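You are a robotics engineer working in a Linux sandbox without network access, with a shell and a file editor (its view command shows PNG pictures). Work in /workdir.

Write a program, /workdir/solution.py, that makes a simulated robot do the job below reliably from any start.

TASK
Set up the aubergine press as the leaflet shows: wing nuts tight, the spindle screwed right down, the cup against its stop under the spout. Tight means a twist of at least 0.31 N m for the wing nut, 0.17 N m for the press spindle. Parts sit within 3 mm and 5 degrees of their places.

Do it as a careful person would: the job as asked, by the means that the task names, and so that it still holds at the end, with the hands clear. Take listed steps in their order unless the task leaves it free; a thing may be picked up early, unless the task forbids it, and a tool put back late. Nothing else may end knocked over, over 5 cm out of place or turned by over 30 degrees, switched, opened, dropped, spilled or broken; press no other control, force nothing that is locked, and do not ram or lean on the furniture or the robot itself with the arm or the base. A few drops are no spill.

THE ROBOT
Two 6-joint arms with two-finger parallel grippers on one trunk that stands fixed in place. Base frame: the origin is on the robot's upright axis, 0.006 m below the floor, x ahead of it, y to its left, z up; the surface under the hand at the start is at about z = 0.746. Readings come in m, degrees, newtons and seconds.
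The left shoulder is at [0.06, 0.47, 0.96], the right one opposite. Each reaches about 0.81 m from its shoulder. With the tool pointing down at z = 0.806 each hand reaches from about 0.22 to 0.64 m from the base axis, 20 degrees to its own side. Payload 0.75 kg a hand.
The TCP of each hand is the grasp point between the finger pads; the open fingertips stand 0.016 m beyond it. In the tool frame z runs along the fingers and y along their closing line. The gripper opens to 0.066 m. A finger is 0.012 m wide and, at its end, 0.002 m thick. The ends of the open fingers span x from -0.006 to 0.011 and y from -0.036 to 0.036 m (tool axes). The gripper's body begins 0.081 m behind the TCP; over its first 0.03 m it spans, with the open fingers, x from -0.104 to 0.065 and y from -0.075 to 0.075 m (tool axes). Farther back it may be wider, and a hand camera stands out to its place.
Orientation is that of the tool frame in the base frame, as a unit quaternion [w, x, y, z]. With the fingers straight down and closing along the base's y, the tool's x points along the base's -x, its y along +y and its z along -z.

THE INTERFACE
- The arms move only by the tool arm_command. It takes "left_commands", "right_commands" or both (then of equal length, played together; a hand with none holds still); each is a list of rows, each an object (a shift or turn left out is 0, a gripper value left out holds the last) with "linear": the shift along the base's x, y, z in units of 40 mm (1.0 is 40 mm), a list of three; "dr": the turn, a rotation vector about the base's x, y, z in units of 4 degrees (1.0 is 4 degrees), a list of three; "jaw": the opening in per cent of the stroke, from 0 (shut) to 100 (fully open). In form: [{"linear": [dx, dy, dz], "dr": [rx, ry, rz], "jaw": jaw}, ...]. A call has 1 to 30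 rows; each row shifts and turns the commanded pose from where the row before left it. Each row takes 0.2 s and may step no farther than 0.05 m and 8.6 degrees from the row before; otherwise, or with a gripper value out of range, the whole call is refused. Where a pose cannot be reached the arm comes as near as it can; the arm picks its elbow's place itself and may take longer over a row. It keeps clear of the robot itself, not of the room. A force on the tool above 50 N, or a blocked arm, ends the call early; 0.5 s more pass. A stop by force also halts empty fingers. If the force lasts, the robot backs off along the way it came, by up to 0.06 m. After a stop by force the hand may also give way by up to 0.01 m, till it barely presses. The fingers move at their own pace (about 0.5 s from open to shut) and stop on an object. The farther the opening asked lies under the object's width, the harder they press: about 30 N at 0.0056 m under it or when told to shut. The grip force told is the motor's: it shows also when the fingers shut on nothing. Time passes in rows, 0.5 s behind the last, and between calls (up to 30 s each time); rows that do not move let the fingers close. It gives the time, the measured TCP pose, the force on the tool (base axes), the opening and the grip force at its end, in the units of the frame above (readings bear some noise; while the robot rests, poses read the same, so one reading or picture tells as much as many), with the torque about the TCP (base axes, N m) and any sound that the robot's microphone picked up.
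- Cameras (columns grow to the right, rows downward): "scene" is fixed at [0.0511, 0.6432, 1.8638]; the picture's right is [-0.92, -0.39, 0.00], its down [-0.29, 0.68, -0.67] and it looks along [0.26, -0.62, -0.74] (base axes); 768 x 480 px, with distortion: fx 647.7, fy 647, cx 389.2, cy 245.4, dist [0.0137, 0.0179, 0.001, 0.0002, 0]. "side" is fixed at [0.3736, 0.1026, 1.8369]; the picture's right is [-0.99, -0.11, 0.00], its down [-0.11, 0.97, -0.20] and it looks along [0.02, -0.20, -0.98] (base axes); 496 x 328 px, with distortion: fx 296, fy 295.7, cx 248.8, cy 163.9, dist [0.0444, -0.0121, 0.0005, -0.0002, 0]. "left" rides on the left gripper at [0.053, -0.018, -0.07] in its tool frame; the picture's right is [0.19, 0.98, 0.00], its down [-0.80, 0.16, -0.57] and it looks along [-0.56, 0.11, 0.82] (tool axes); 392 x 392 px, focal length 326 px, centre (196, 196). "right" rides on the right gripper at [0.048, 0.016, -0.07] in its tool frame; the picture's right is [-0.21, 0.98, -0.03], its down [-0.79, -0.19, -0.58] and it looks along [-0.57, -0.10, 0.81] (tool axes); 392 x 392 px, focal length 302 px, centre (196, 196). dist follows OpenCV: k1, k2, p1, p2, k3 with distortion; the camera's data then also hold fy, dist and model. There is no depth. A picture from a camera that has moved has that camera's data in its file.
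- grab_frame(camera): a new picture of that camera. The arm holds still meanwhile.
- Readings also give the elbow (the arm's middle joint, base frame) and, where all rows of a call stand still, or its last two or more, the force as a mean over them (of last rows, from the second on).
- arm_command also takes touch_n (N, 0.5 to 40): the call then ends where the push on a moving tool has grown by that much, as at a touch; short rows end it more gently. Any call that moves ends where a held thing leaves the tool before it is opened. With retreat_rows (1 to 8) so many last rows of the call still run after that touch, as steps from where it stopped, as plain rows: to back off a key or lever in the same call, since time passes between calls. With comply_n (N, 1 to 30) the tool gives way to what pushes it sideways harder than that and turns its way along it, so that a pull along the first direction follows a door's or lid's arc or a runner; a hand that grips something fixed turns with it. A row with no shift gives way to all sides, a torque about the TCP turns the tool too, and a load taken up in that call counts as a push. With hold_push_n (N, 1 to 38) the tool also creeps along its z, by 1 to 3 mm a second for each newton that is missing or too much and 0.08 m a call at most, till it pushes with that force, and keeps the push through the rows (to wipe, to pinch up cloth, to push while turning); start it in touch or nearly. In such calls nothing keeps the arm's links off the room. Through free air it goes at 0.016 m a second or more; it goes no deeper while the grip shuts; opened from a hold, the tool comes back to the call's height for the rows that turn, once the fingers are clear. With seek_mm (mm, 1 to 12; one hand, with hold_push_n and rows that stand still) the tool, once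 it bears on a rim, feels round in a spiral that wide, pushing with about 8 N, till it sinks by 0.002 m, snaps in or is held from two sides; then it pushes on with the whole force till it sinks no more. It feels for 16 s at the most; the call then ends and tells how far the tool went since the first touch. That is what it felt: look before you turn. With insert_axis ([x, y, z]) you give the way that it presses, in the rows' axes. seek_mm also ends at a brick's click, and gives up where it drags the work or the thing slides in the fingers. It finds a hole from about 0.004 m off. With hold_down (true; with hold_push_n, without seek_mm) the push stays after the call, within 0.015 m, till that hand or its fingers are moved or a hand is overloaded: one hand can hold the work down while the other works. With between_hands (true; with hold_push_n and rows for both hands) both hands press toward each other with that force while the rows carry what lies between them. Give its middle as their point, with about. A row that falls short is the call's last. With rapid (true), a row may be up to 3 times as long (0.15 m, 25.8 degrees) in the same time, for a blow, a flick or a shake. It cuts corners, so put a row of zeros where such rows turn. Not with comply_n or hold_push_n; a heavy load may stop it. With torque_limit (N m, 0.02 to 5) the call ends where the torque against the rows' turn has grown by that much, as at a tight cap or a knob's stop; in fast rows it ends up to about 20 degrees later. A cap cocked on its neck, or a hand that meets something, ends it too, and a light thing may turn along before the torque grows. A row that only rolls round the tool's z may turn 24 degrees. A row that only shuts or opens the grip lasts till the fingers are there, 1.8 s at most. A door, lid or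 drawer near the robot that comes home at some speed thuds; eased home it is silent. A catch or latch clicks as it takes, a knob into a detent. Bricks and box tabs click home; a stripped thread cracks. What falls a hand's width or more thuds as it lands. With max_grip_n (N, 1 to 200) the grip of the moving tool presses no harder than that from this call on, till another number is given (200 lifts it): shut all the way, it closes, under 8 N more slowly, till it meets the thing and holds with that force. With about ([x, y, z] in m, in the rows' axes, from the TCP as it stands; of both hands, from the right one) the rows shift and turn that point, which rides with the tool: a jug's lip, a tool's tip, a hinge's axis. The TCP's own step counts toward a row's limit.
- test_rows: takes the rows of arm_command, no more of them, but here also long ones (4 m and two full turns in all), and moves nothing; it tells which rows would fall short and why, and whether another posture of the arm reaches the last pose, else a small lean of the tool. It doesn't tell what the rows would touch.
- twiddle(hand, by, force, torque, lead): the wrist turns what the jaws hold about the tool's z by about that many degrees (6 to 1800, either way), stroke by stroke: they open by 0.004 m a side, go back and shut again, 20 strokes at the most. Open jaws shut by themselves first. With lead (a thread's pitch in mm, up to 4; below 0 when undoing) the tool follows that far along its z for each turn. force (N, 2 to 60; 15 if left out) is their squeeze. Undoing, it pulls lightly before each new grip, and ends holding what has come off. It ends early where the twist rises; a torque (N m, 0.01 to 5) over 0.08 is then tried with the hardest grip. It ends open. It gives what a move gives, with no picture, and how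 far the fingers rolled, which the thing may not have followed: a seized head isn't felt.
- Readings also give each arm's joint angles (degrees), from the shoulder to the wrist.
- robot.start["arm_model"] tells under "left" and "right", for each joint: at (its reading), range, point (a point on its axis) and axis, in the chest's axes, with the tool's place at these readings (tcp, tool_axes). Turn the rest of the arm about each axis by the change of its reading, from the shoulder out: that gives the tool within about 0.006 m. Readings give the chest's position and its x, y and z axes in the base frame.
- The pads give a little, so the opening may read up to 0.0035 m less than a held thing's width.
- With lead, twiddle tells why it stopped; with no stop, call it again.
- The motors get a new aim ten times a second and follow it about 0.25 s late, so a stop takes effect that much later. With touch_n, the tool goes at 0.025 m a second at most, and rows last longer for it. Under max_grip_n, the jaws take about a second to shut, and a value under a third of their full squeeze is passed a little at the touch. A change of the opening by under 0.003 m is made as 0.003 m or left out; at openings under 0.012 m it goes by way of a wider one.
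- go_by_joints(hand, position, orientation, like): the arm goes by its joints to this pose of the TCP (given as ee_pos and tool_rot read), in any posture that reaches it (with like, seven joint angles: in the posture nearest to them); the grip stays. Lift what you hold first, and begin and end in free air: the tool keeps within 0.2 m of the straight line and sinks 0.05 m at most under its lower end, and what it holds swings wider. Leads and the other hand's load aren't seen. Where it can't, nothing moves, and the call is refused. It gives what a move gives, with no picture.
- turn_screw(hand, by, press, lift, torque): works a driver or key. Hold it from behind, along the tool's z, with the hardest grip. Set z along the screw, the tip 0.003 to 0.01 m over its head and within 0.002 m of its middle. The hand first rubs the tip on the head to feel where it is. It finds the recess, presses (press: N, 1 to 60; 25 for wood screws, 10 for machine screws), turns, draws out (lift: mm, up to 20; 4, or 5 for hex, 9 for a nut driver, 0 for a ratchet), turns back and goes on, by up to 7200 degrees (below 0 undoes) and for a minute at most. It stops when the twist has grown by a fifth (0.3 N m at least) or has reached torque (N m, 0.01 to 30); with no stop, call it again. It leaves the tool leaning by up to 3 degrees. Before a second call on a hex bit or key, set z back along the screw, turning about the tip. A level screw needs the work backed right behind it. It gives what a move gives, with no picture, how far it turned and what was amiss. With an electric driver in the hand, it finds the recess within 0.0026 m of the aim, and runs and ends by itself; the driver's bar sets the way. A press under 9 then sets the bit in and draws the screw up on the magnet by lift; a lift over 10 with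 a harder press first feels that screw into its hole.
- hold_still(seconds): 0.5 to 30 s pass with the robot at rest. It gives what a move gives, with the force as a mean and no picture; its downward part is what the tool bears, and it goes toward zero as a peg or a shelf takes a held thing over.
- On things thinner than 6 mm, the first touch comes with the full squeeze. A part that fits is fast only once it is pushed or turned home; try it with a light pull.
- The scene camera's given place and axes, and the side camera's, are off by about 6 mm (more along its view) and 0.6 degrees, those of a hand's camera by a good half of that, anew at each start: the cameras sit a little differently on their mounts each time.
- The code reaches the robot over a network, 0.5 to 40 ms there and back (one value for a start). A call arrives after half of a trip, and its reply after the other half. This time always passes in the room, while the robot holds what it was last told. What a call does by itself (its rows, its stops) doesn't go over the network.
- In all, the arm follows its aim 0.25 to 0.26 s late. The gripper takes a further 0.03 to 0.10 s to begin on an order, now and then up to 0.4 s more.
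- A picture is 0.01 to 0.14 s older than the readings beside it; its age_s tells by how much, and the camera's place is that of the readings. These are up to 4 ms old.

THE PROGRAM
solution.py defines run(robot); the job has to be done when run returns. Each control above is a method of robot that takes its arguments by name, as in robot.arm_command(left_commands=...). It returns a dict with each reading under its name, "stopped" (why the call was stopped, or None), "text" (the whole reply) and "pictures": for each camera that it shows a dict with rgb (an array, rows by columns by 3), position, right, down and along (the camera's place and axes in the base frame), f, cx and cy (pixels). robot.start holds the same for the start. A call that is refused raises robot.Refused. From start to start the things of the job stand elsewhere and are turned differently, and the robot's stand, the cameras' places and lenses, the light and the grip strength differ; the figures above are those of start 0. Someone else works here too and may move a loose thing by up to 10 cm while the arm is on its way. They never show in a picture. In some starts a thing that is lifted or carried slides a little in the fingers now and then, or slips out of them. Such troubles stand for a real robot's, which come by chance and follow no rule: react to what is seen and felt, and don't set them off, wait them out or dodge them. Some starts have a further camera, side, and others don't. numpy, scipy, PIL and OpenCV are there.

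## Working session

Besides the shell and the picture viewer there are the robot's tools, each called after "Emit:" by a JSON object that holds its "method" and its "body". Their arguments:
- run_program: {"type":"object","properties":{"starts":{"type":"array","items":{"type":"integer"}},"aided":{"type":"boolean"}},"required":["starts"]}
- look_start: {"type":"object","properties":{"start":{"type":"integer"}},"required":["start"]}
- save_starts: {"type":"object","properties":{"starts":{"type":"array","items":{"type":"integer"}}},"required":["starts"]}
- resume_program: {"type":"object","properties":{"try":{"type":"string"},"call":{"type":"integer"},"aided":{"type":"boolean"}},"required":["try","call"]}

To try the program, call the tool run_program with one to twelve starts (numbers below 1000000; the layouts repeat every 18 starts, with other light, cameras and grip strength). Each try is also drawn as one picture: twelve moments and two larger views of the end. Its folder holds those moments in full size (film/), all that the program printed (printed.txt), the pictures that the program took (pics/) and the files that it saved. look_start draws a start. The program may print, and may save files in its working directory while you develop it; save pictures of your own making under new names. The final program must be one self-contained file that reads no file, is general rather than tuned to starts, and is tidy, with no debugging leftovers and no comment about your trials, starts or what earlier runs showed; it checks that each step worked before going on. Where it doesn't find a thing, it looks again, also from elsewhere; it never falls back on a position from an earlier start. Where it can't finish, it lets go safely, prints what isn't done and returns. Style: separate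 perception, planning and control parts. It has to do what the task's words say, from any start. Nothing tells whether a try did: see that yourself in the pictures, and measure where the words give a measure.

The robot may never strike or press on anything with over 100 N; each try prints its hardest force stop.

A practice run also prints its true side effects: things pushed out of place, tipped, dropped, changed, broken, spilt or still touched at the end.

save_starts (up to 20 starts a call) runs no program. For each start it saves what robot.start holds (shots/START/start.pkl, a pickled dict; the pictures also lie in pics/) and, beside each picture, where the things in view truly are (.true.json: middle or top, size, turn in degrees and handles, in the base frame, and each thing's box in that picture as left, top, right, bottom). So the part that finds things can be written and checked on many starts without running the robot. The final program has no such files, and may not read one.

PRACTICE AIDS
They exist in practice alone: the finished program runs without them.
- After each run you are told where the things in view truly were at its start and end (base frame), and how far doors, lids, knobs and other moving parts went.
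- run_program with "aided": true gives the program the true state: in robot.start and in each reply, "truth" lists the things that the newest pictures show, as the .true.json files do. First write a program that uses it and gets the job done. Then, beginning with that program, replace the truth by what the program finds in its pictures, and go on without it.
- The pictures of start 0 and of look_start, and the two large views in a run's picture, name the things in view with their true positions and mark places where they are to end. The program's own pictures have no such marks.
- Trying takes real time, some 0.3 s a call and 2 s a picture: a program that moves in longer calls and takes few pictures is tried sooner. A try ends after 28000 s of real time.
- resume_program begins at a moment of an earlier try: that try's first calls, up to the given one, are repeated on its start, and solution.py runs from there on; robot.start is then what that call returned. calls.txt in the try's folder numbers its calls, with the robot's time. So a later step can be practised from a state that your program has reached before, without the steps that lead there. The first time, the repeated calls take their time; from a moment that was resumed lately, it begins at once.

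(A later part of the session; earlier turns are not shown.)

View /workdir/runs/002_start14/pics/000_scene.png

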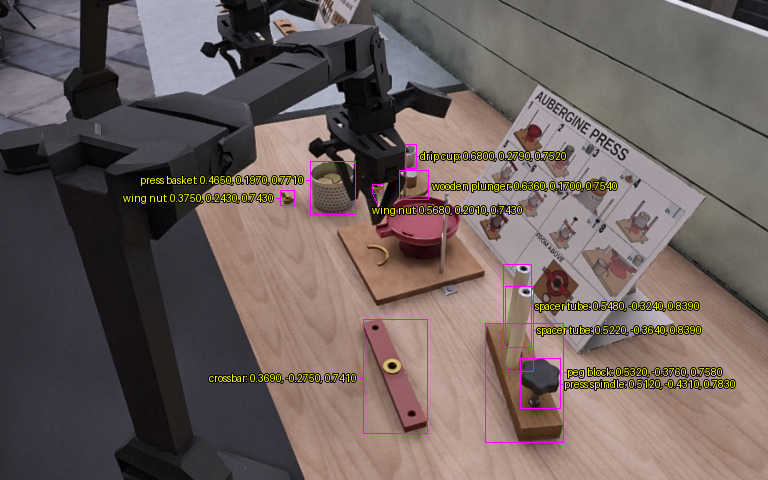

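```bash
cd /workdir; python3 -c "
import cv2,numpy as np
for c in ('left','right'):
    ims=[cv2.imread(f'shots/{i}/pics/000_{c}.png') for i in range(12)]
    cv2.imwrite(f'tmp/{c}.png',np.vstack([np.hstack(ims[j*4:j*4+4]) for j in range(3)]))
im=cv2.imread('shots/14/pics/000_scene.png')
cv2.imwrite('tmp/a.png',cv2.resize(im[150:450,260:600],None,fx=4,fy=4,interpolation=cv2.INTER_CUBIC))
"; cat shots/14/pics/000_scene.true.json | head -c 3000; grep -l -i "place\|handle" shots/*/pics/*.true.json | head
```

```text
{"time_s": 0.0, "things": [{"name": "press basket", "centre": [0.465, 0.197, 0.771], "size": [0.093, 0.093, 0.077], "yaw": -139.0, "tilt": 0, "foot_top_z": [0.732, 0.81], "box": [310, 161, 355, 214]}, {"name": "wooden plunger", "centre": [0.636, 0.17, 0.754], "size": [0.084, 0.084, 0.044], "yaw": -124.0, "tilt": 0, "foot_top_z": [0.732, 0.776], "box": [399, 170, 428, 199]}, {"name": "spacer tube", "centre": [0.548, -0.324, 0.839], "size": [0.019, 0.019, 0.151], "yaw": 163.0, "tilt": 0, "foot_top_z": [0.763, 0.914], "box": [503, 264, 531, 347]}, {"name": "spacer tube", "centre": [0.522, -0.364, 0.839], "size": [0.019, 0.019, 0.151], "yaw": -27.0, "tilt": 0, "foot_top_z": [0.763, 0.914], "box": [505, 286, 533, 371]}, {"name": "crossbar", "centre": [0.369, -0.275, 0.741], "size": [0.209, 0.033, 0.017], "yaw": -98.0, "tilt": 0, "foot_top_z": [0.732, 0.75], "box": [363, 319, 427, 433]}, {"name": "drip cup", "centre": [0.68, 0.279, 0.752], "size": [0.054, 0.053, 0.039], "yaw": -124.0, "tilt": 0, "foot_top_z": [0.732, 0.771], "box": [405, 144, 416, 168]}, {"name": "wing nut", "centre": [0.375, 0.243, 0.743], "size": [0.044, 0.017, 0.022], "yaw": -70.0, "tilt": 0, "foot_top_z": [0.732, 0.754], "box": [280, 190, 294, 205]}, {"name": "wing nut", "centre": [0.568, 0.201,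 0.743], "size": [0.044, 0.017, 0.022], "yaw": -76.0, "tilt": 0, "foot_top_z": [0.732, 0.754], "box": [372, 184, 383, 193]}, {"name": "press spindle", "centre": [0.512, -0.431, 0.783], "size": [0.054, 0.047, 0.092], "yaw": 139.0, "tilt": 0, "foot_top_z": [0.737, 0.829], "box": [520, 358, 560, 408]}, {"name": "peg block", "centre": [0.532, -0.376, 0.758], "size": [0.193, 0.058, 0.052], "yaw": -110.0, "tilt": 0, "foot_top_z": [0.732, 0.785], "box": [485, 323, 563, 442]}]}
```

View /workdir/tmp/a.png

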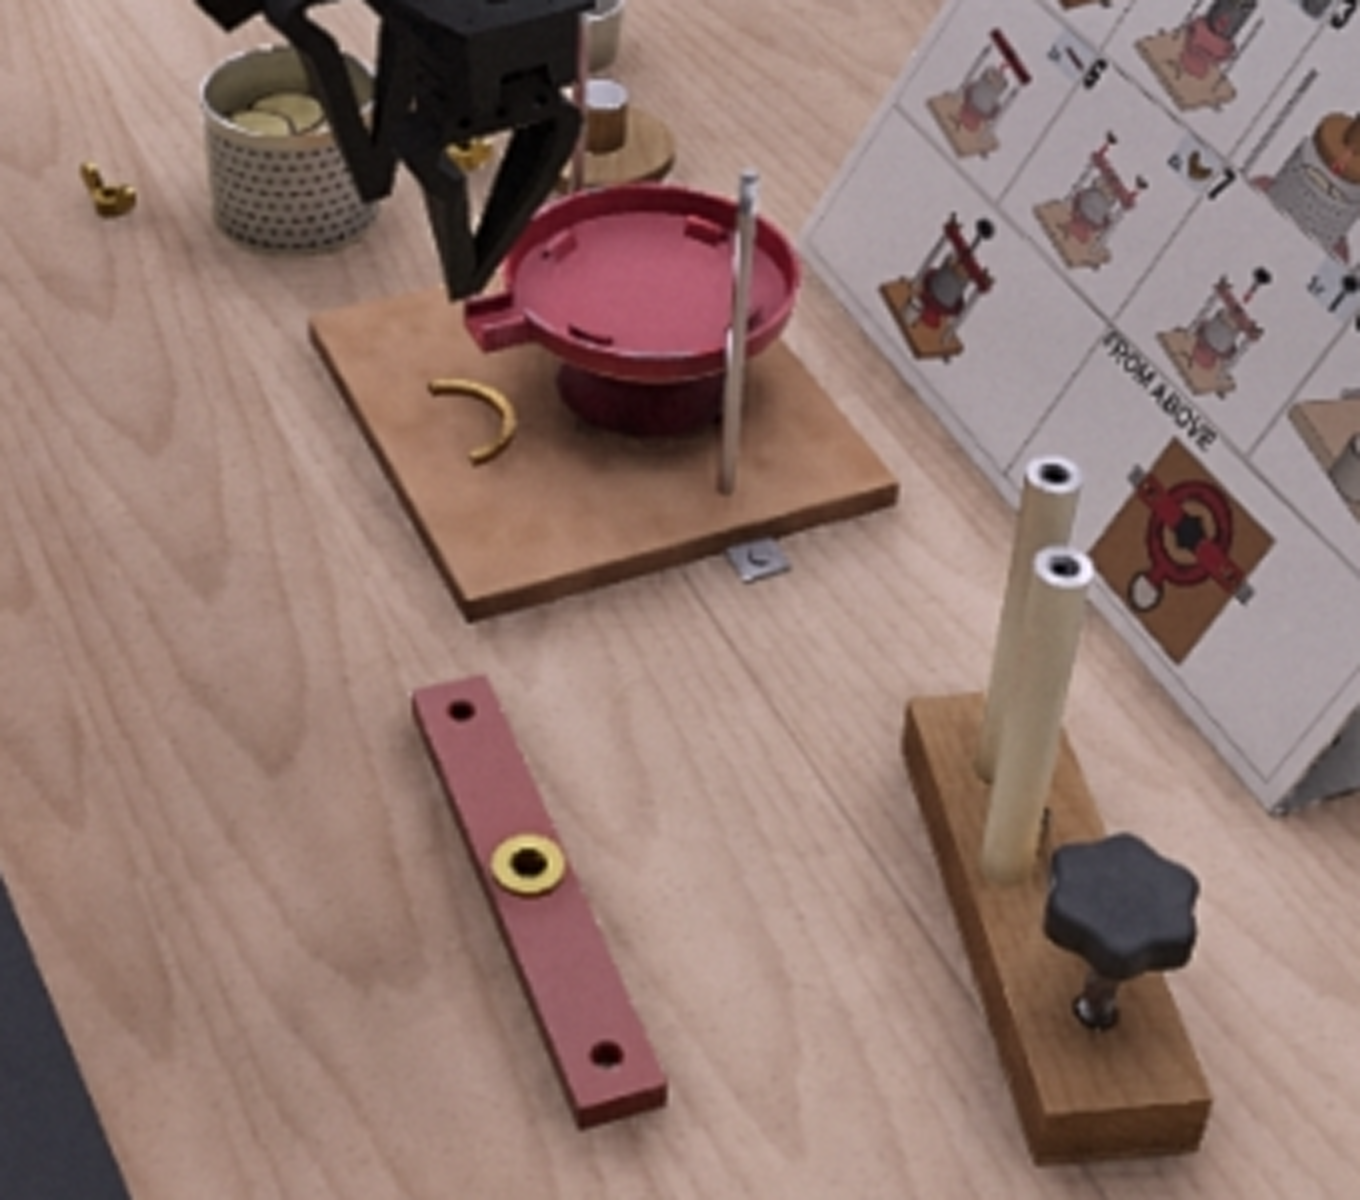

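View /workdir/tmp/left.png

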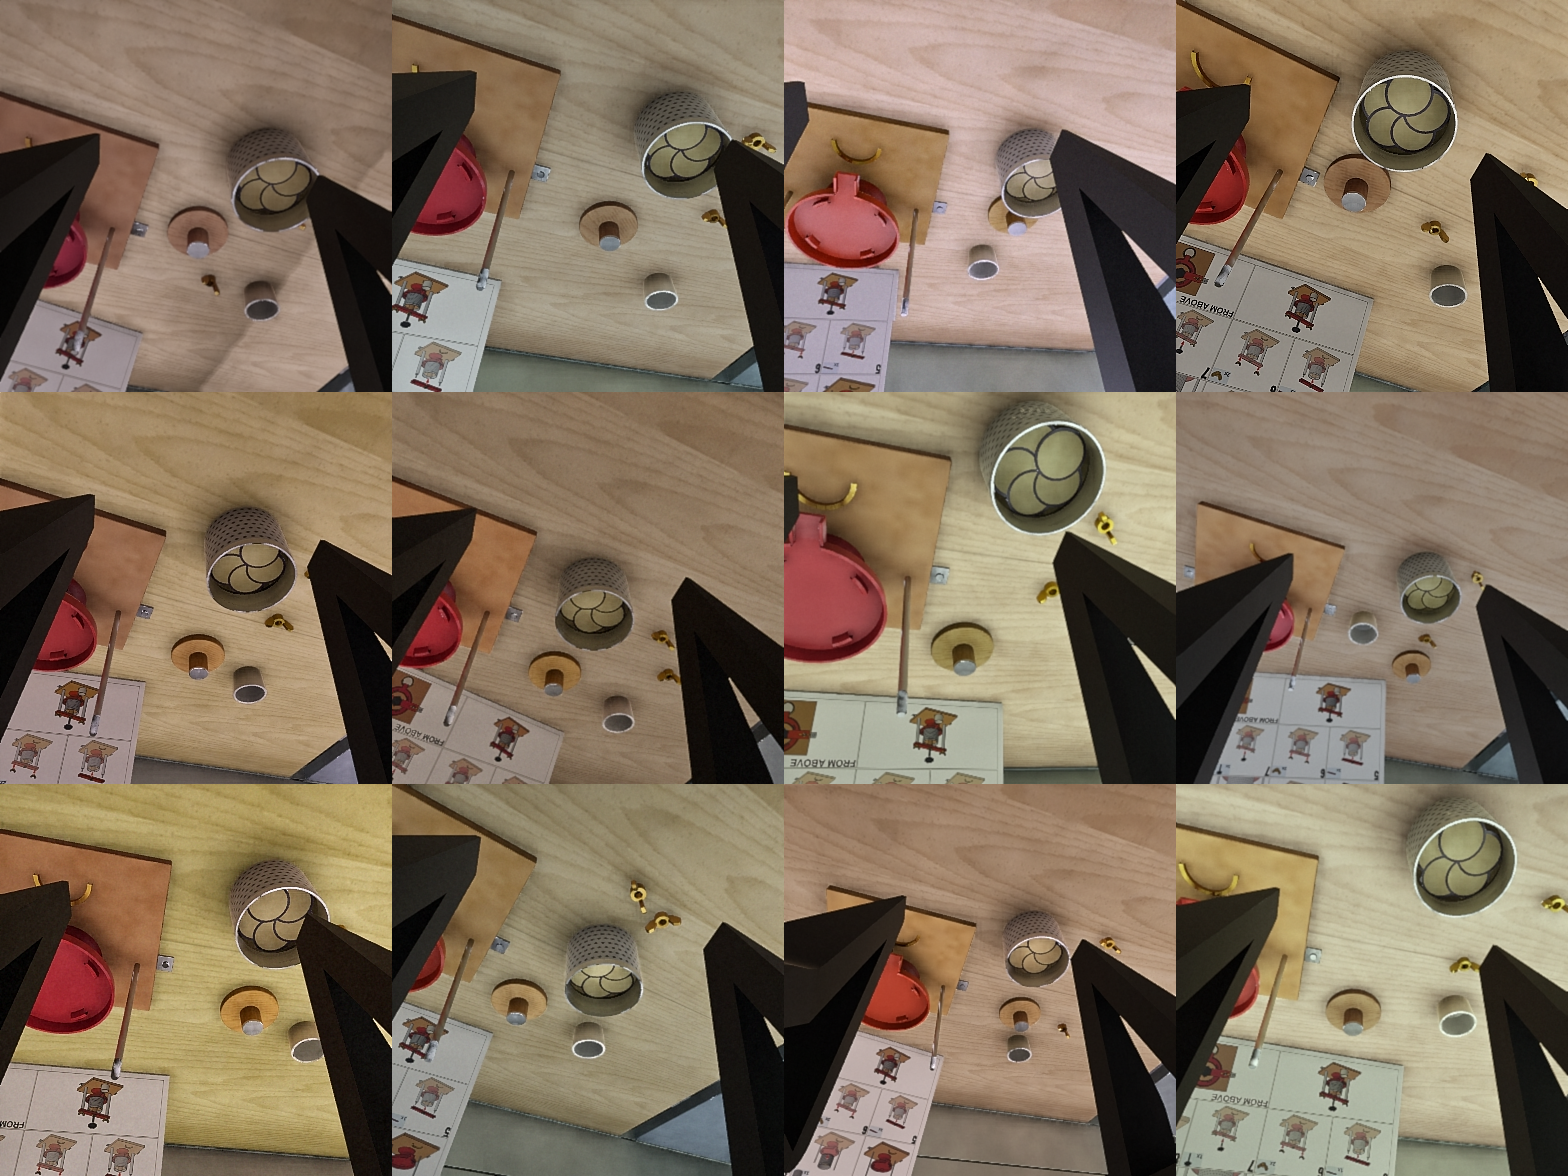

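View /workdir/tmp/right.png

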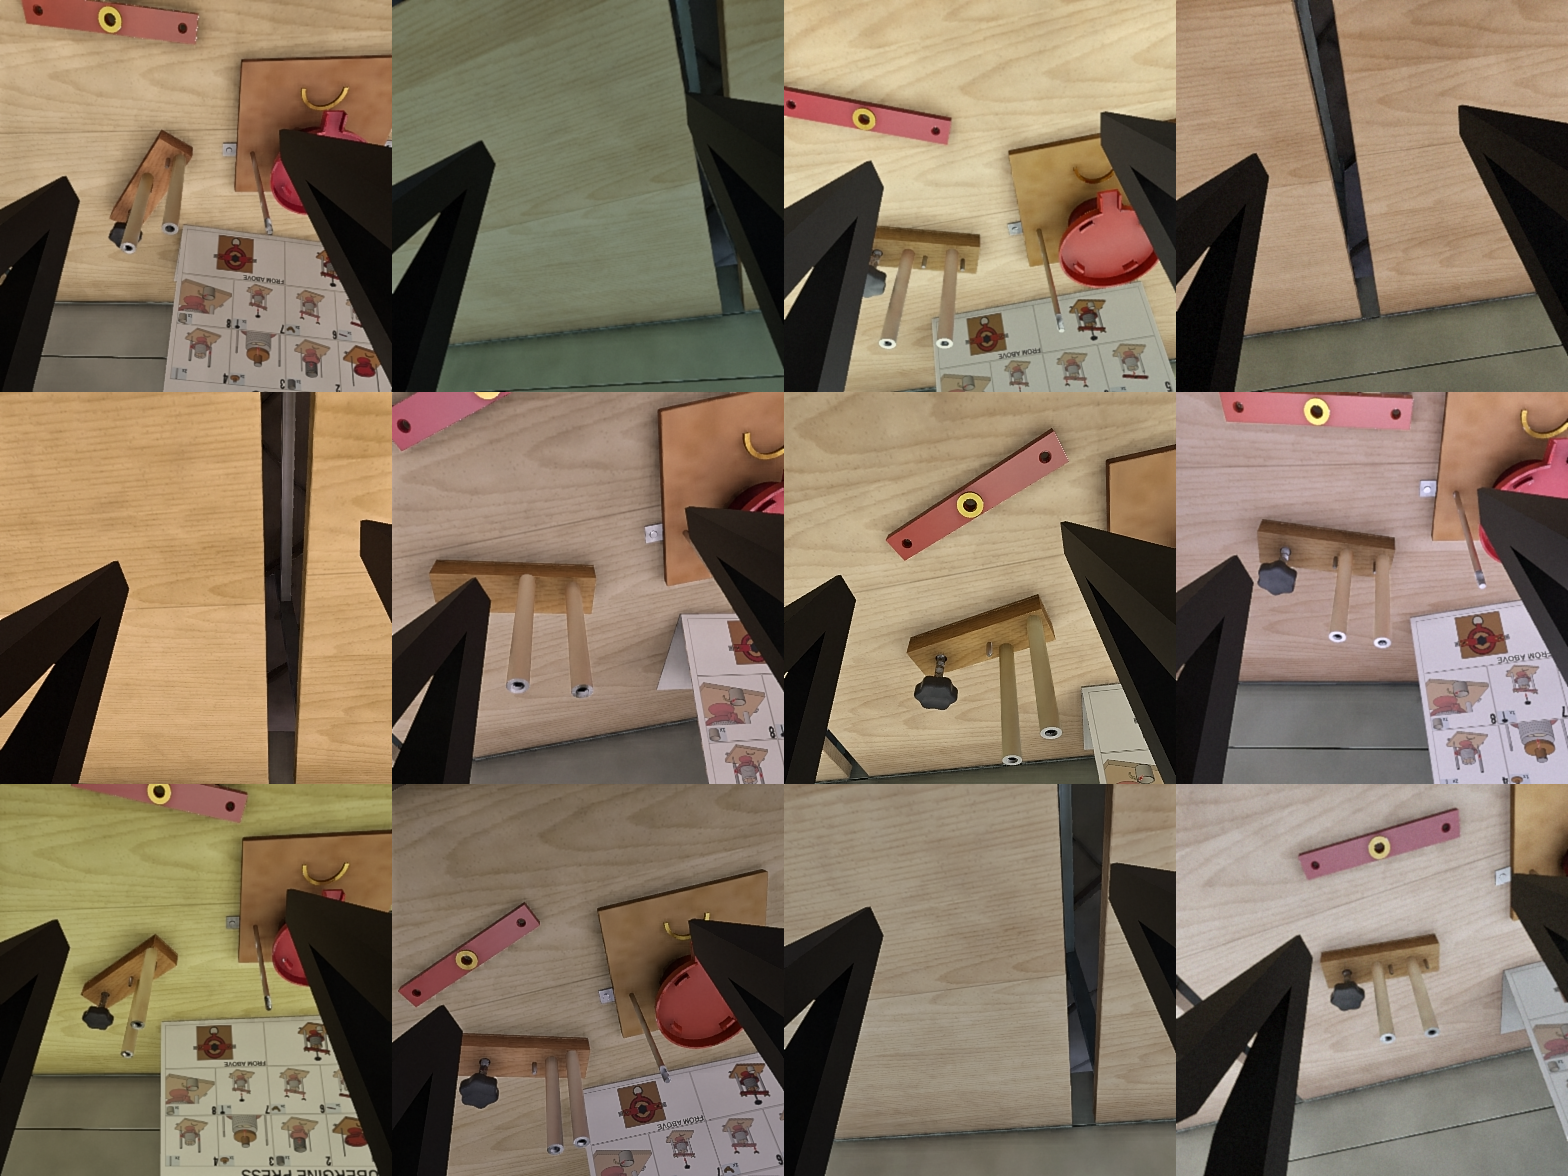

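```bash
cd /workdir; cat > tmp/tri.py <<'E'
import pickle,json,numpy as np,cv2
np.set_printoptions(precision=3,suppress=True,linewidth=200)
def ray(p,u,v):
    K=np.array([[p['f'],0,p['cx']],[0,p.get('fy',p['f']),p['cy']],[0,0,1.]])
    x,y=cv2.undistortPoints(np.array([[[u,v]]],float),K,np.array(p.get('dist',np.zeros(5)),float))[0,0]
    return p['along']+x*p['right']+y*p['down']
tiles=[]
for i in range(18):
    d=pickle.load(open(f'shots/{i}/start.pkl','rb'))
    p=d['pictures']['side']; im=p['rgb'].astype(float)
    z=json.load(open(f'shots/{i}/pics/000_side.true.json'))['things'][0]['foot_top_z'][0]
    m=((im[...,0]>1.7*im[...,1])&(im[...,0]>50)).astype(np.uint8)
    m=cv2.morphologyEx(m,cv2.MORPH_CLOSE,np.ones((9,9)))
    dt=cv2.distanceTransform(m,cv2.DIST_L2,5); v,u=np.unravel_index(dt.argmax(),dt.shape)
    r=ray(p,u,v); P=p['position']+r*(z+0.075-p['position'][2])/r[2]
    print(i,P,dt.max(),'L %.3f R %.3f'%(np.hypot(P[0]-.06,P[1]-.47),np.hypot(P[0]-.06,P[1]+.47)))
    t=p['rgb'][...,::-1].copy(); cv2.circle(t,(int(u),int(v)),3,(0,255,0),-1); tiles.append(t)
cv2.imwrite('tmp/a.png',np.vstack([np.hstack(tiles[j*3:j*3+3]) for j in range(6)]))
E
python3 tmp/tri.py
```

```text
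0 [ 0.533 -0.181  0.821] 18.575197 L 0.805 R 0.554
1 [0.483 0.022 0.824] 5.1969 L 0.616 R 0.649
2 [0.629 0.05  0.817] 3.5969 L 0.707 R 0.771
3 [ 0.555 -0.122  0.808] 9.993799 L 0.772 R 0.605
4 [ 0.578 -0.106  0.817] 21.772097 L 0.775 R 0.633
5 [ 0.555 -0.067  0.822] 14.0 L 0.731 R 0.639
6 [1.474 0.139 0.812] 7.0 L 1.452 R 1.539
7 [ 0.778 -0.159  0.818] 5.0 L 0.955 R 0.783
8 [ 0.538 -0.086  0.816] 13.7876 L 0.733 R 0.613
9 [ 0.551 -0.124  0.821] 17.0 L 0.771 R 0.600
10 [ 0.752 -0.184  0.812] 6.5906997 L 0.952 R 0.749
11 [ 1.589 -0.201  0.823] 19.0 L 1.670 R 1.553
12 [ 0.561 -0.064  0.816] 15.181398 L 0.732 R 0.645
13 [1.004 0.029 0.824] 7.0 L 1.042 R 1.068
14 [ 0.675 -0.27   0.807] 5.3938 L 0.962 R 0.647
15 [1.541 0.052 0.81 ] 8.5938 L 1.539 R 1.570
16 [ 0.599 -0.076  0.81 ] 10.790699 L 0.767 R 0.667
17 [ 1.483 -0.113  0.811] 9.993799 L 1.537 R 1.467
```

View /workdir/tmp/a.png

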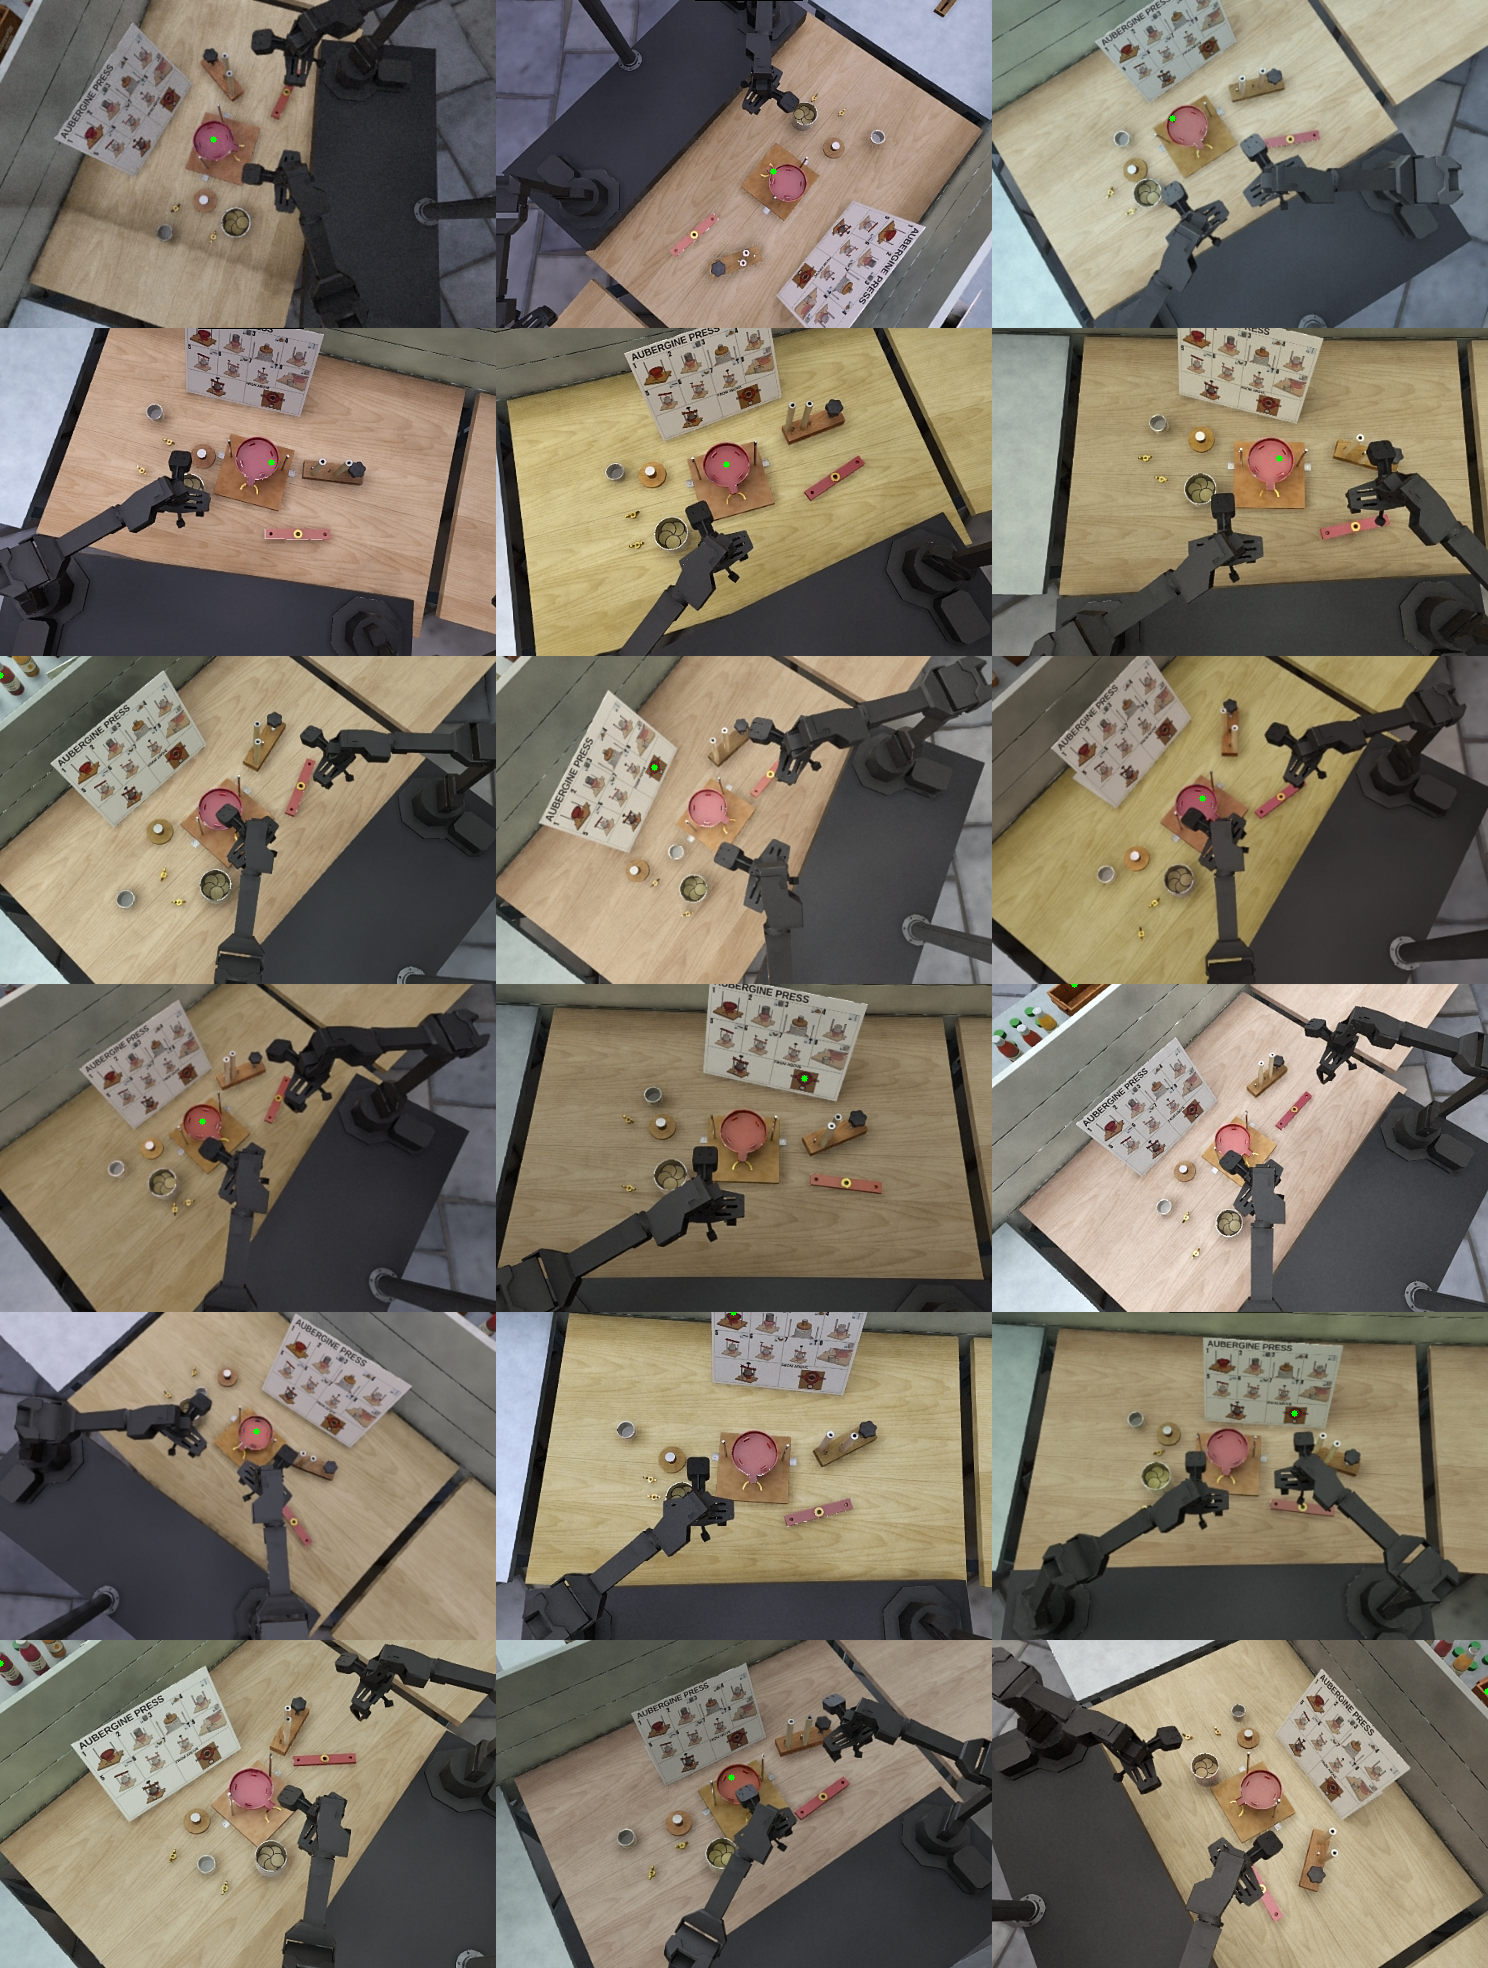

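```bash
mkdir -p /workdir/src /workdir/exp; cd /workdir; cat > src/kin.py <<'E'
import math

import cv2
import numpy as np
from scipy import ndimage
from scipy.optimize import least_squares
from scipy.spatial.transform import Rotation

UP = np.array([0.0, 0.0, 1.0])
SIDE = {"left": 1.0, "right": -1.0}
UPPER_ARM, FOREARM, HAND_LENGTH = 0.3059, 0.3000, 0.1997
ELBOW_CRANK = math.radians(11.2)
JOINT_LOW = np.radians([-175.0, -104.0, 2.0, -175.0, -105.0, -175.0])
JOINT_HIGH = np.radians([175.0, 70.0, 178.0, 175.0, 126.0, 175.0])


def unit(v):
    v = np.asarray(v, float)
    return v / np.maximum(np.linalg.norm(v, axis=-1, keepdims=True), 1e-12)


def rot(vector):
    return cv2.Rodrigues(np.asarray(vector, float))[0]


def rotvec(matrix):
    return Rotation.from_matrix(matrix).as_rotvec()


def rot_z(a):
    c, s = math.cos(a), math.sin(a)
    return np.array([[c, -s, 0.0], [s, c, 0.0], [0.0, 0.0, 1.0]])


def rot_y(a):
    c, s = math.cos(a), math.sin(a)
    return np.array([[c, 0.0, s], [0.0, 1.0, 0.0], [-s, 0.0, c]])


def shoulder(hand):
    return np.array([0.06, 0.47 * SIDE[hand], 0.96])


def fk(hand, q):
    m = -SIDE[hand]
    r0 = rot_z(m * q[0])
    elbow = shoulder(hand) + UPPER_ARM * (r0 @ rot_y(q[1] + ELBOW_CRANK))[:, 2]
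    r2 = r0 @ rot_y(q[1] + q[2])
    wrist = elbow + FOREARM * r2[:, 2]
    r = r2 @ rot_z(m * q[3]) @ rot_y(q[4]) @ rot_z(m * q[5])
    return wrist + HAND_LENGTH * r[:, 2], r


def ik(hand, p, r):
    m = -SIDE[hand]
    w = p - HAND_LENGTH * r[:, 2] - shoulder(hand)
    d = np.linalg.norm(w)
    c = (d * d - UPPER_ARM ** 2 - FOREARM ** 2) / (2 * UPPER_ARM * FOREARM)
    if abs(c) > 1:
        return None
    bend = math.acos(c)
    az = math.atan2(w[1], w[0])
    q1 = math.acos(w[2] / d) - math.atan2(FOREARM * math.sin(bend), UPPER_ARM + FOREARM * c) - ELBOW_CRANK
    q2 = bend + ELBOW_CRANK
    e = (rot_z(az) @ rot_y(q1 + q2)).T @ r
    return np.array([m * az, q1, q2, m * math.atan2(e[1, 2], e[0, 2]), math.acos(np.clip(e[2, 2], -1, 1)), m * math.atan2(e[2, 1], -e[2, 0])])


def tool_axes(heading, lean, roll=0.0):
    return rot_z(heading) @ rot_y(math.pi - lean) @ rot_z(roll)


def quat_matrix(q):
    return Rotation.from_quat([q[1], q[2], q[3], q[0]]).as_matrix()
E
cat > tmp/t.py <<'E'
import sys,pickle,json; sys.path.insert(0,'src')
from kin import *
np.set_printoptions(precision=4,suppress=True,linewidth=200)
for i in range(18):
    d=pickle.load(open(f'shots/{i}/start.pkl','rb'))
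    for h in ('left','right'):
        q=np.radians(np.delete(d['arm_model'][h]['at'],2))
        p,r=fk(h,q)
        R=quat_matrix(d[h+'_tool_rot']); c=d['pictures'][h]
        print(i,h[0],(p-d[h+'_ee_pos'])*1e3,np.degrees(rotvec(r@R.T)).round(2),np.abs(ik(h,p,r)-q).max().round(5),R.T@(c['position']-d[h+'_ee_pos']),R.T@c['along'],c['f'])
E
python3 tmp/t.py
```

```text
0 l [-0.055  -0.1212  0.0479] [-0.02  0.05 -0.01] 0.0 [ 0.0536 -0.0193 -0.0708] [-0.5624  0.11    0.8195] 326.5
0 r [-0.2486 -0.2269 -0.0974] [0.04 0.05 0.  ] 0.0 [ 0.049   0.0167 -0.0706] [-0.5732 -0.1014  0.8132] 302.0
1 l [-0.2104  0.4072  0.1606] [ 0.    0.01 -0.06] 0.0 [ 0.0472 -0.0167 -0.0695] [-0.6032  0.1545  0.7826] 345.5
1 r [-0.151   0.0644  0.1477] [-0.05  0.06  0.  ] 0.0 [ 0.0522  0.0209 -0.0715] [-0.6136 -0.2288  0.7557] 294.0
2 l [0.0268 0.1636 0.1086] [ 0.04 -0.03 -0.07] 0.0 [ 0.0512 -0.0109 -0.0683] [-0.6205  0.2082  0.756 ] 318.9
2 r [0.0361 0.032  0.0561] [-0.01  0.01  0.06] 0.0 [ 0.0479  0.0116 -0.0696] [-0.5854 -0.1218  0.8015] 346.7
3 l [-0.0561  0.0209  0.2157] [ 0.07  0.11 -0.02] 0.0 [ 0.0561 -0.0099 -0.0704] [-0.6358  0.1334  0.7603] 346.8
3 r [-0.3742  0.0428  0.1675] [0.06 0.04 0.01] 0.0 [ 0.0537  0.011  -0.0744] [-0.6298 -0.1001  0.7703] 314.7
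4 l [-0.1775  0.2005  0.2088] [-0.02  0.08  0.01] 0.0 [ 0.0552 -0.0156 -0.0727] [-0.6023  0.1343  0.787 ] 347.9
4 r [0.2768 0.253  0.193 ] [-0.06  0.03  0.11] 0.0 [ 0.058   0.0113 -0.0746] [-0.5281 -0.2089  0.823 ] 365.2
5 l [-0.2579 -0.0434  0.2629] [-0.    0.16 -0.11] 0.0 [ 0.0524 -0.015  -0.0692] [-0.5581  0.183   0.8093] 342.7
5 r [-0.2022 -0.1011  0.1369] [-0.    0.11 -0.02] 0.0 [ 0.0562  0.0158 -0.0728] [-0.5598 -0.152   0.8145] 330.2
6 l [-0.0152  0.0338  0.2363] [ 0.01  0.06 -0.04] 0.0 [ 0.05   -0.0091 -0.0709] [-0.5661  0.1978  0.8003] 368.1
6 r [-0.1585 -0.2336  0.113 ] [-0.01  0.03  0.07] 0.0 [ 0.0575  0.0205 -0.0737] [-0.577  -0.1498  0.8029] 347.4
7 l [-0.0031  0.3132  0.2783] [ 0.05  0.03 -0.03] 0.0 [ 0.0546 -0.0139 -0.0684] [-0.5722  0.0861  0.8156] 297.1
7 r [-0.0584 -0.0325  0.0584] [-0.05  0.09  0.1 ] 0.0 [ 0.055   0.0155 -0.0737] [-0.6048 -0.1323  0.7854] 360.1
8 l [-0.132   0.1057  0.3004] [ 0.08 -0.04 -0.01] 0.0 [ 0.0549 -0.0099 -0.0698] [-0.6299  0.1111  0.7687] 348.4
8 r [-0.0296 -0.1923  0.3335] [-0.02  0.12  0.07] 0.0 [ 0.0469  0.0169 -0.0688] [-0.6153 -0.0921  0.783 ] 333.5
9 l [-0.1408  0.1373 -0.0136] [-0.02  0.11 -0.01] 0.0 [ 0.0447 -0.0175 -0.0678] [-0.6207  0.2021  0.7575] 350.7
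9 r [-0.2134  0.1129  0.0208] [-0.06  0.02  0.03] 0.0 [ 0.0577  0.0153 -0.0726] [-0.5406 -0.1087  0.8341] 365.9
10 l [-0.2574  0.0131  0.0293] [ 0.06  0.15 -0.01] 0.0 [ 0.0501 -0.0176 -0.0699] [-0.6319  0.1699  0.7562] 292.4
10 r [-0.4122  0.1732 -0.1879] [-0.02  0.1   0.04] 0.0 [ 0.0493  0.0108 -0.0708] [-0.6309 -0.1564  0.7598] 332.8
11 l [0.0845 0.049  0.1277] [-0.01  0.03 -0.01] 0.0 [ 0.0561 -0.0174 -0.0724] [-0.6152  0.1476  0.7744] 345.4
11 r [-0.3144  0.0404  0.1369] [0.04 0.03 0.09] 0.0 [ 0.0547  0.0108 -0.0694] [-0.6204 -0.2256  0.7511] 294.7
12 l [-0.3623  0.0577  0.2597] [-0.05  0.08 -0.05] 0.0 [ 0.0484 -0.0179 -0.0713] [-0.5504  0.1182  0.8265] 352.7
12 r [-0.3462 -0.2273  0.1502] [-0.01  0.15 -0.01] 0.0 [ 0.0517  0.0165 -0.0739] [-0.595  -0.0991  0.7976] 313.8
13 l [-0.323   0.1009  0.1506] [ 0.    0.04 -0.09] 0.0 [ 0.0552 -0.0116 -0.0703] [-0.6016  0.1535  0.7839] 345.6
13 r [-0.0742  0.0324  0.289 ] [-0.03  0.07  0.  ] 0.0 [ 0.05    0.0195 -0.0706] [-0.514  -0.195   0.8353] 331.6
14 l [ 0.0187 -0.131   0.1572] [-0.04  0.12 -0.1 ] 0.0 [ 0.0529 -0.0195 -0.0697] [-0.5519  0.1348  0.823 ] 324.2
14 r [-0.3234 -0.1619  0.1558] [-0.02  0.03  0.03] 0.0 [ 0.052   0.0147 -0.0708] [-0.5759 -0.1771  0.7981] 320.7
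15 l [-0.0894 -0.0746  0.1091] [ 0.02  0.07 -0.06] 0.0 [ 0.0479 -0.0101 -0.0708] [-0.6237  0.2026  0.7549] 306.5
15 r [-0.302  -0.0483  0.0069] [0.05 0.11 0.03] 0.0 [ 0.0472  0.0166 -0.0707] [-0.5914 -0.1137  0.7983] 339.6
16 l [0.1025 0.0672 0.1567] [-0.03  0.09 -0.07] 0.0 [ 0.0537 -0.015  -0.0707] [-0.6011  0.2185  0.7686] 340.1
16 r [-0.2217  0.0238  0.1376] [-0.09  0.01  0.  ] 0.0 [ 0.0571  0.0131 -0.0703] [-0.5853 -0.1698  0.7928] 350.5
17 l [-0.1934 -0.0876  0.0637] [ 0.05 -0.02 -0.06] 0.0 [ 0.0461 -0.0139 -0.0692] [-0.5896  0.1584  0.792 ] 356.8
17 r [-0.2887 -0.0634 -0.0032] [-0.08  0.06 -0.01] 0.0 [ 0.0532  0.0108 -0.072 ] [-0.5294 -0.1914  0.8265] 314.0
```

```bash
cd /workdir; cat > exp/e1.py <<'E'
import pickle,time
np.set_printoptions(precision=4,suppress=True,linewidth=200)
def run(robot):
    log=[]
    last=[robot.start]
    cmd={h:[np.array(robot.start[h+'_ee_pos']),quat_matrix(robot.start[h+'_tool_rot'])] for h in SIDE}
    def call(n,**k):
        t=time.time(); r=getattr(robot,n)(**k); log.append((n,k,r)); 
        if 'left_ee_pos' in r: last[0]=r
        return r
    def show(h,tag=''):
        r=last[0]; q=ik(h,*cmd[h])
        print(tag,h,'t',r['clock'],'cmd',cmd[h][0],'err',((np.array(r[h+'_ee_pos'])-cmd[h][0])*1e3).round(1),'dq',(np.delete(r[h+'_joint angles'],2)-np.degrees(q)).round(1),'F',r[h+'_force'],r[h+'_ft_torque'],r['stopped'])
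    def rows(h,p,R,n):
        d=(np.array(p)-cmd[h][0])/n/0.04; w=np.degrees(rotvec(R@cmd[h][1].T))/n/4
        cmd[h]=[np.array(p,float),R]
        return [{'linear':d.tolist(),'dr':w.tolist()}]*n
    def go(h,p,R=None,tag=''):
        R=cmd[h][1] if R is None else R
        n=int(max(np.linalg.norm(p-cmd[h][0])/0.03,np.degrees(np.linalg.norm(rotvec(R@cmd[h][1].T)))/6))+1
        r=call('arm_command',**{h+'_commands':rows(h,p,R,n)}); show(h,tag); return r
    D=math.radians
    try:
        t=time.time()
        r=go('right',cmd['right'][0]); print(r['text'],list(r.keys()),time.time()-t)
        go('right',cmd['right'][0]); go('right',cmd['right'][0])
        go('left',np.array([0.35,0.2,1.05]),tool_axes(D(-30),D(0)))
        t=time.time();r=call('grab_frame',camera='left'); print(r['text'],list(r.keys()),time.time()-t)
        go('right',np.array([0.45,-0.2,1.05]),tool_axes(D(35),D(10)))
        call('grab_frame',camera='right')
        go('right',np.array([0.55,-0.05,1.05]),tool_axes(D(40),D(45)))
        for k in range(3): go('right',cmd['right'][0])
        call('grab_frame',camera='right')
        for ax in ([0.766,0.643,0],[-0.643,0.766,0],[0,0,1]):
            for s in [1]*8+[-1]*12+[1]*4:
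                go('right',cmd['right'][0]+0.002*s*np.array(ax),tag=str(ax)+str(s))
        go('left',np.array([0.35,0.2,1.1]),tool_axes(D(-65),D(50)))
        call('grab_frame',camera='left'); call('grab_frame',camera='scene')
        go('right',np.array([0.42,-0.12,1.03]),tool_axes(D(20),D(0)))
        call('grab_frame',camera='left')
        go('right',np.array([0.42,-0.12,1.03]),tool_axes(D(-70),D(0)))
        call('grab_frame',camera='left')
        for j in (50,25,0):
            r=call('arm_command',right_commands=[{'jaw':j}]); print(r['right_opening'],r['right_gripper_force'],r['clock'])
            call('grab_frame',camera='right')
        call('grab_frame',camera='left')
        go('right',np.array([0.3,-0.4,1.05]),tool_axes(D(0),D(0)))
        go('left',np.array([0.47,0.0,0.98]),tool_axes(D(-60),D(25)))
        call('grab_frame',camera='left')
        go('left',np.array([0.52,-0.05,0.97]),tool_axes(D(-60),D(45)))
        call('grab_frame',camera='left')
        go('left',np.array([0.42,0.1,0.92]),tool_axes(D(-40),D(0)))
        call('grab_frame',camera='left')
        go('left',np.array([0.63,0.09,0.92]),tool_axes(D(-30),D(35)))
        go('left',np.array([0.63,0.09,0.85]),tool_axes(D(-30),D(35)))
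        call('grab_frame',camera='left')
    finally:
        pickle.dump((robot.start,log),open('log.pkl','wb'))
E
cat src/kin.py exp/e1.py > solution.py
```

```text
(no output)
```

Emit:
{"method": "run_program", "body": {"starts": [0], "aided": true}}

```text
start 0: the program ran to its end; ended at 88 s after 108 calls; force stops 0; side effects: none; picture: runs/003_start0/film.png
truly, at the start (base frame, m): press basket middle [0.42, 0.106, 0.787], turned -104.0 degrees; wooden plunger middle [0.544, 0.041, 0.769], turned -104.0 degrees; spacer tube middle [0.493, -0.374, 0.858], turned -11.0 degrees; spacer tube middle [0.516, -0.437, 0.858], turned 5.0 degrees; crossbar middle [0.285, -0.41, 0.756], turned -109.0 degrees; drip cup middle [0.663, 0.167, 0.767], turned -133.0 degrees; wing nut middle [0.497, 0.165, 0.758], turned -104.0 degrees; wing nut middle [0.646, 0.079, 0.758], turned -132.0 degrees; press spindle middle [0.585, -0.49, 0.8], turned -133.0 degrees
truly, at the end (base frame, m): press basket middle [0.42, 0.106, 0.787], turned -104.0 degrees; wooden plunger middle [0.544, 0.041, 0.769], turned -104.0 degrees; spacer tube middle [0.493, -0.374, 0.858], turned -11.0 degrees; spacer tube middle [0.516, -0.437, 0.858], turned 5.0 degrees; crossbar middle [0.285, -0.41, 0.756], turned -109.0 degrees; drip cup middle [0.663, 0.167, 0.767], turned -133.0 degrees; wing nut middle [0.497, 0.165, 0.758], turned -104.0 degrees; wing nut middle [0.646, 0.079, 0.758], turned -132.0 degrees; press spindle middle [0.585, -0.49, 0.8], turned -133.0 degrees; peg block middle [0.542, -0.447, 0.774], turned -46.0 degrees; press leaflet middle [0.828, -0.252, 0.88], turned -111.0 degrees
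0, 1]-1 right t 58.6 cmd [ 0.55  -0.05   1.048] err [ 0.1 -1.8 -6. ] dq [-0.4  0.   0.8  1.  -0.4 -1. ] F [6.8, 4.8, 6.4] [-0.25, 0.4, 0.03] None
[0, 0, 1]-1 right t 59.4 cmd [ 0.55  -0.05   1.046] err [-0.1 -1.9 -8.2] dq [-0.4  0.   1.2  1.  -0.6 -1. ] F [7.1, 4.8, 5.5] [-0.17, 0.36, 0.04] None
[0, 0, 1]-1 right t 60.1 cmd [ 0.55  -0.05   1.044] err [ 0.2 -1.6 -5.9] dq [-0.4  0.   0.9  1.  -0.5 -1. ] F [5.1, 4.5, 5.6] [-0.23, 0.34, 0.01] None
[0, 0, 1]-1 right t 60.8 cmd [ 0.55  -0.05   1.042] err [ 0.6 -1.4 -4.8] dq [-0.4  0.   0.7  1.  -0.4 -1. ] F [4.6, 3.4, 6.1] [-0.24, 0.37, 0.01] None
[0, 0, 1]1 right t 61.6 cmd [ 0.55  -0.05   1.044] err [ 0.5 -1.5 -7.3] dq [-0.4  0.   1.2  1.  -0.8 -1. ] F [3.5, 1.3, 3.1] [0.09, 0.04, 0.03] None
[0, 0, 1]1 right t 62.3 cmd [ 0.55  -0.05   1.046] err [ 0.  -2.1 -9.7] dq [-0.4  0.   1.5  1.  -0.9 -1. ] F [-11.8, -11.1, -5.3] [0.26, -0.26, 0.0] None
[0, 0, 1]1 right t 63.0 cmd [ 0.55  -0.05   1.048] err [ -0.4  -2.5 -11.7] dq [-0.4  0.   1.7  1.  -1.  -1. ] F [-12.3, -11.8, -5.9] [0.25, -0.26, 0.06] None
[0, 0, 1]1 right t 63.8 cmd [ 0.55 -0.05  1.05] err [-0.1 -2.3 -9.9] dq [-0.4  0.   1.5  0.9 -0.9 -0.9] F [-13.3, -12.8, -6.2] [0.3, -0.26, 0.04] None
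 left t 66.5 cmd [0.35 0.2  1.1 ] err [ 2.9 -0.8 -0.5] dq [-0.9  1.6 -2.   0.6  3.2 -0.4] F [12.1, -5.9, 4.6] [0.2, 0.22, -0.18] None
 right t 68.9 cmd [ 0.42 -0.12  1.03] err [ 1.1 -3.8 -5.6] dq [-0.4 -0.4  1.7  0.  -1.  -0.3] F [-12.1, -11.7, -7.5] [0.14, -0.3, 0.04] None
 right t 72.5 cmd [ 0.42 -0.12  1.03] err [-0.8 -1.7 -2.8] dq [ 0.2  0.2  0.3 -0.8  0.3 -0.1] F [-14.9, -14.5, -7.3] [0.27, -0.11, 0.06] None
0.033 0.0 73.5
0.017 0.0 74.6
0.0 23.8 75.6
 right t 78.6 cmd [ 0.3  -0.4   1.05] err [ 3.4  2.5 -0.5] dq [ 0.2  1.  -0.7  0.2  0.1  0.4] F [10.5, 3.1, 1.9] [0.06, -0.36, 0.0] None
 left t 80.9 cmd [0.47 0.   0.98] err [-2.7  4.7  2.5] dq [-0.7 -0.9  0.9  2.   0.8 -1.3] F [-17.3, 19.7, -7.5] [-0.18, -0.1, -0.05] None
 left t 82.3 cmd [ 0.52 -0.05  0.97] err [-4.6  2.7 -0.1] dq [-0.4 -0.1 -0.4  1.8  2.5 -1.3] F [-18.3, 18.6, -2.8] [0.23, 0.15, -0.08] None
 left t 84.8 cmd [0.42 0.1  0.92] err [ -2.4   1.  -12.6] dq [-0.4  1.2  0.4  1.3 -0.  -1.1] F [15.9, -17.1, -2.1] [-0.25, -0.18, -0.01] None
 left t 87.0 cmd [0.63 0.09 0.92] err [-6.8  1.   0.3] dq [-0.1 -1.3  2.   1.7  0.3 -1.2] F [-23.6, 14.9, -0.2] [0.24, 0.23, -0.05] None
 left t 88.1 cmd [0.63 0.09 0.85] err [-3.6 -1.3  8.4] dq [-0.2 -1.4  1.   2.2  0.1 -2. ] F [5.2, -3.9, 5.3] [0.13, 0.31, -0.02] None
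```

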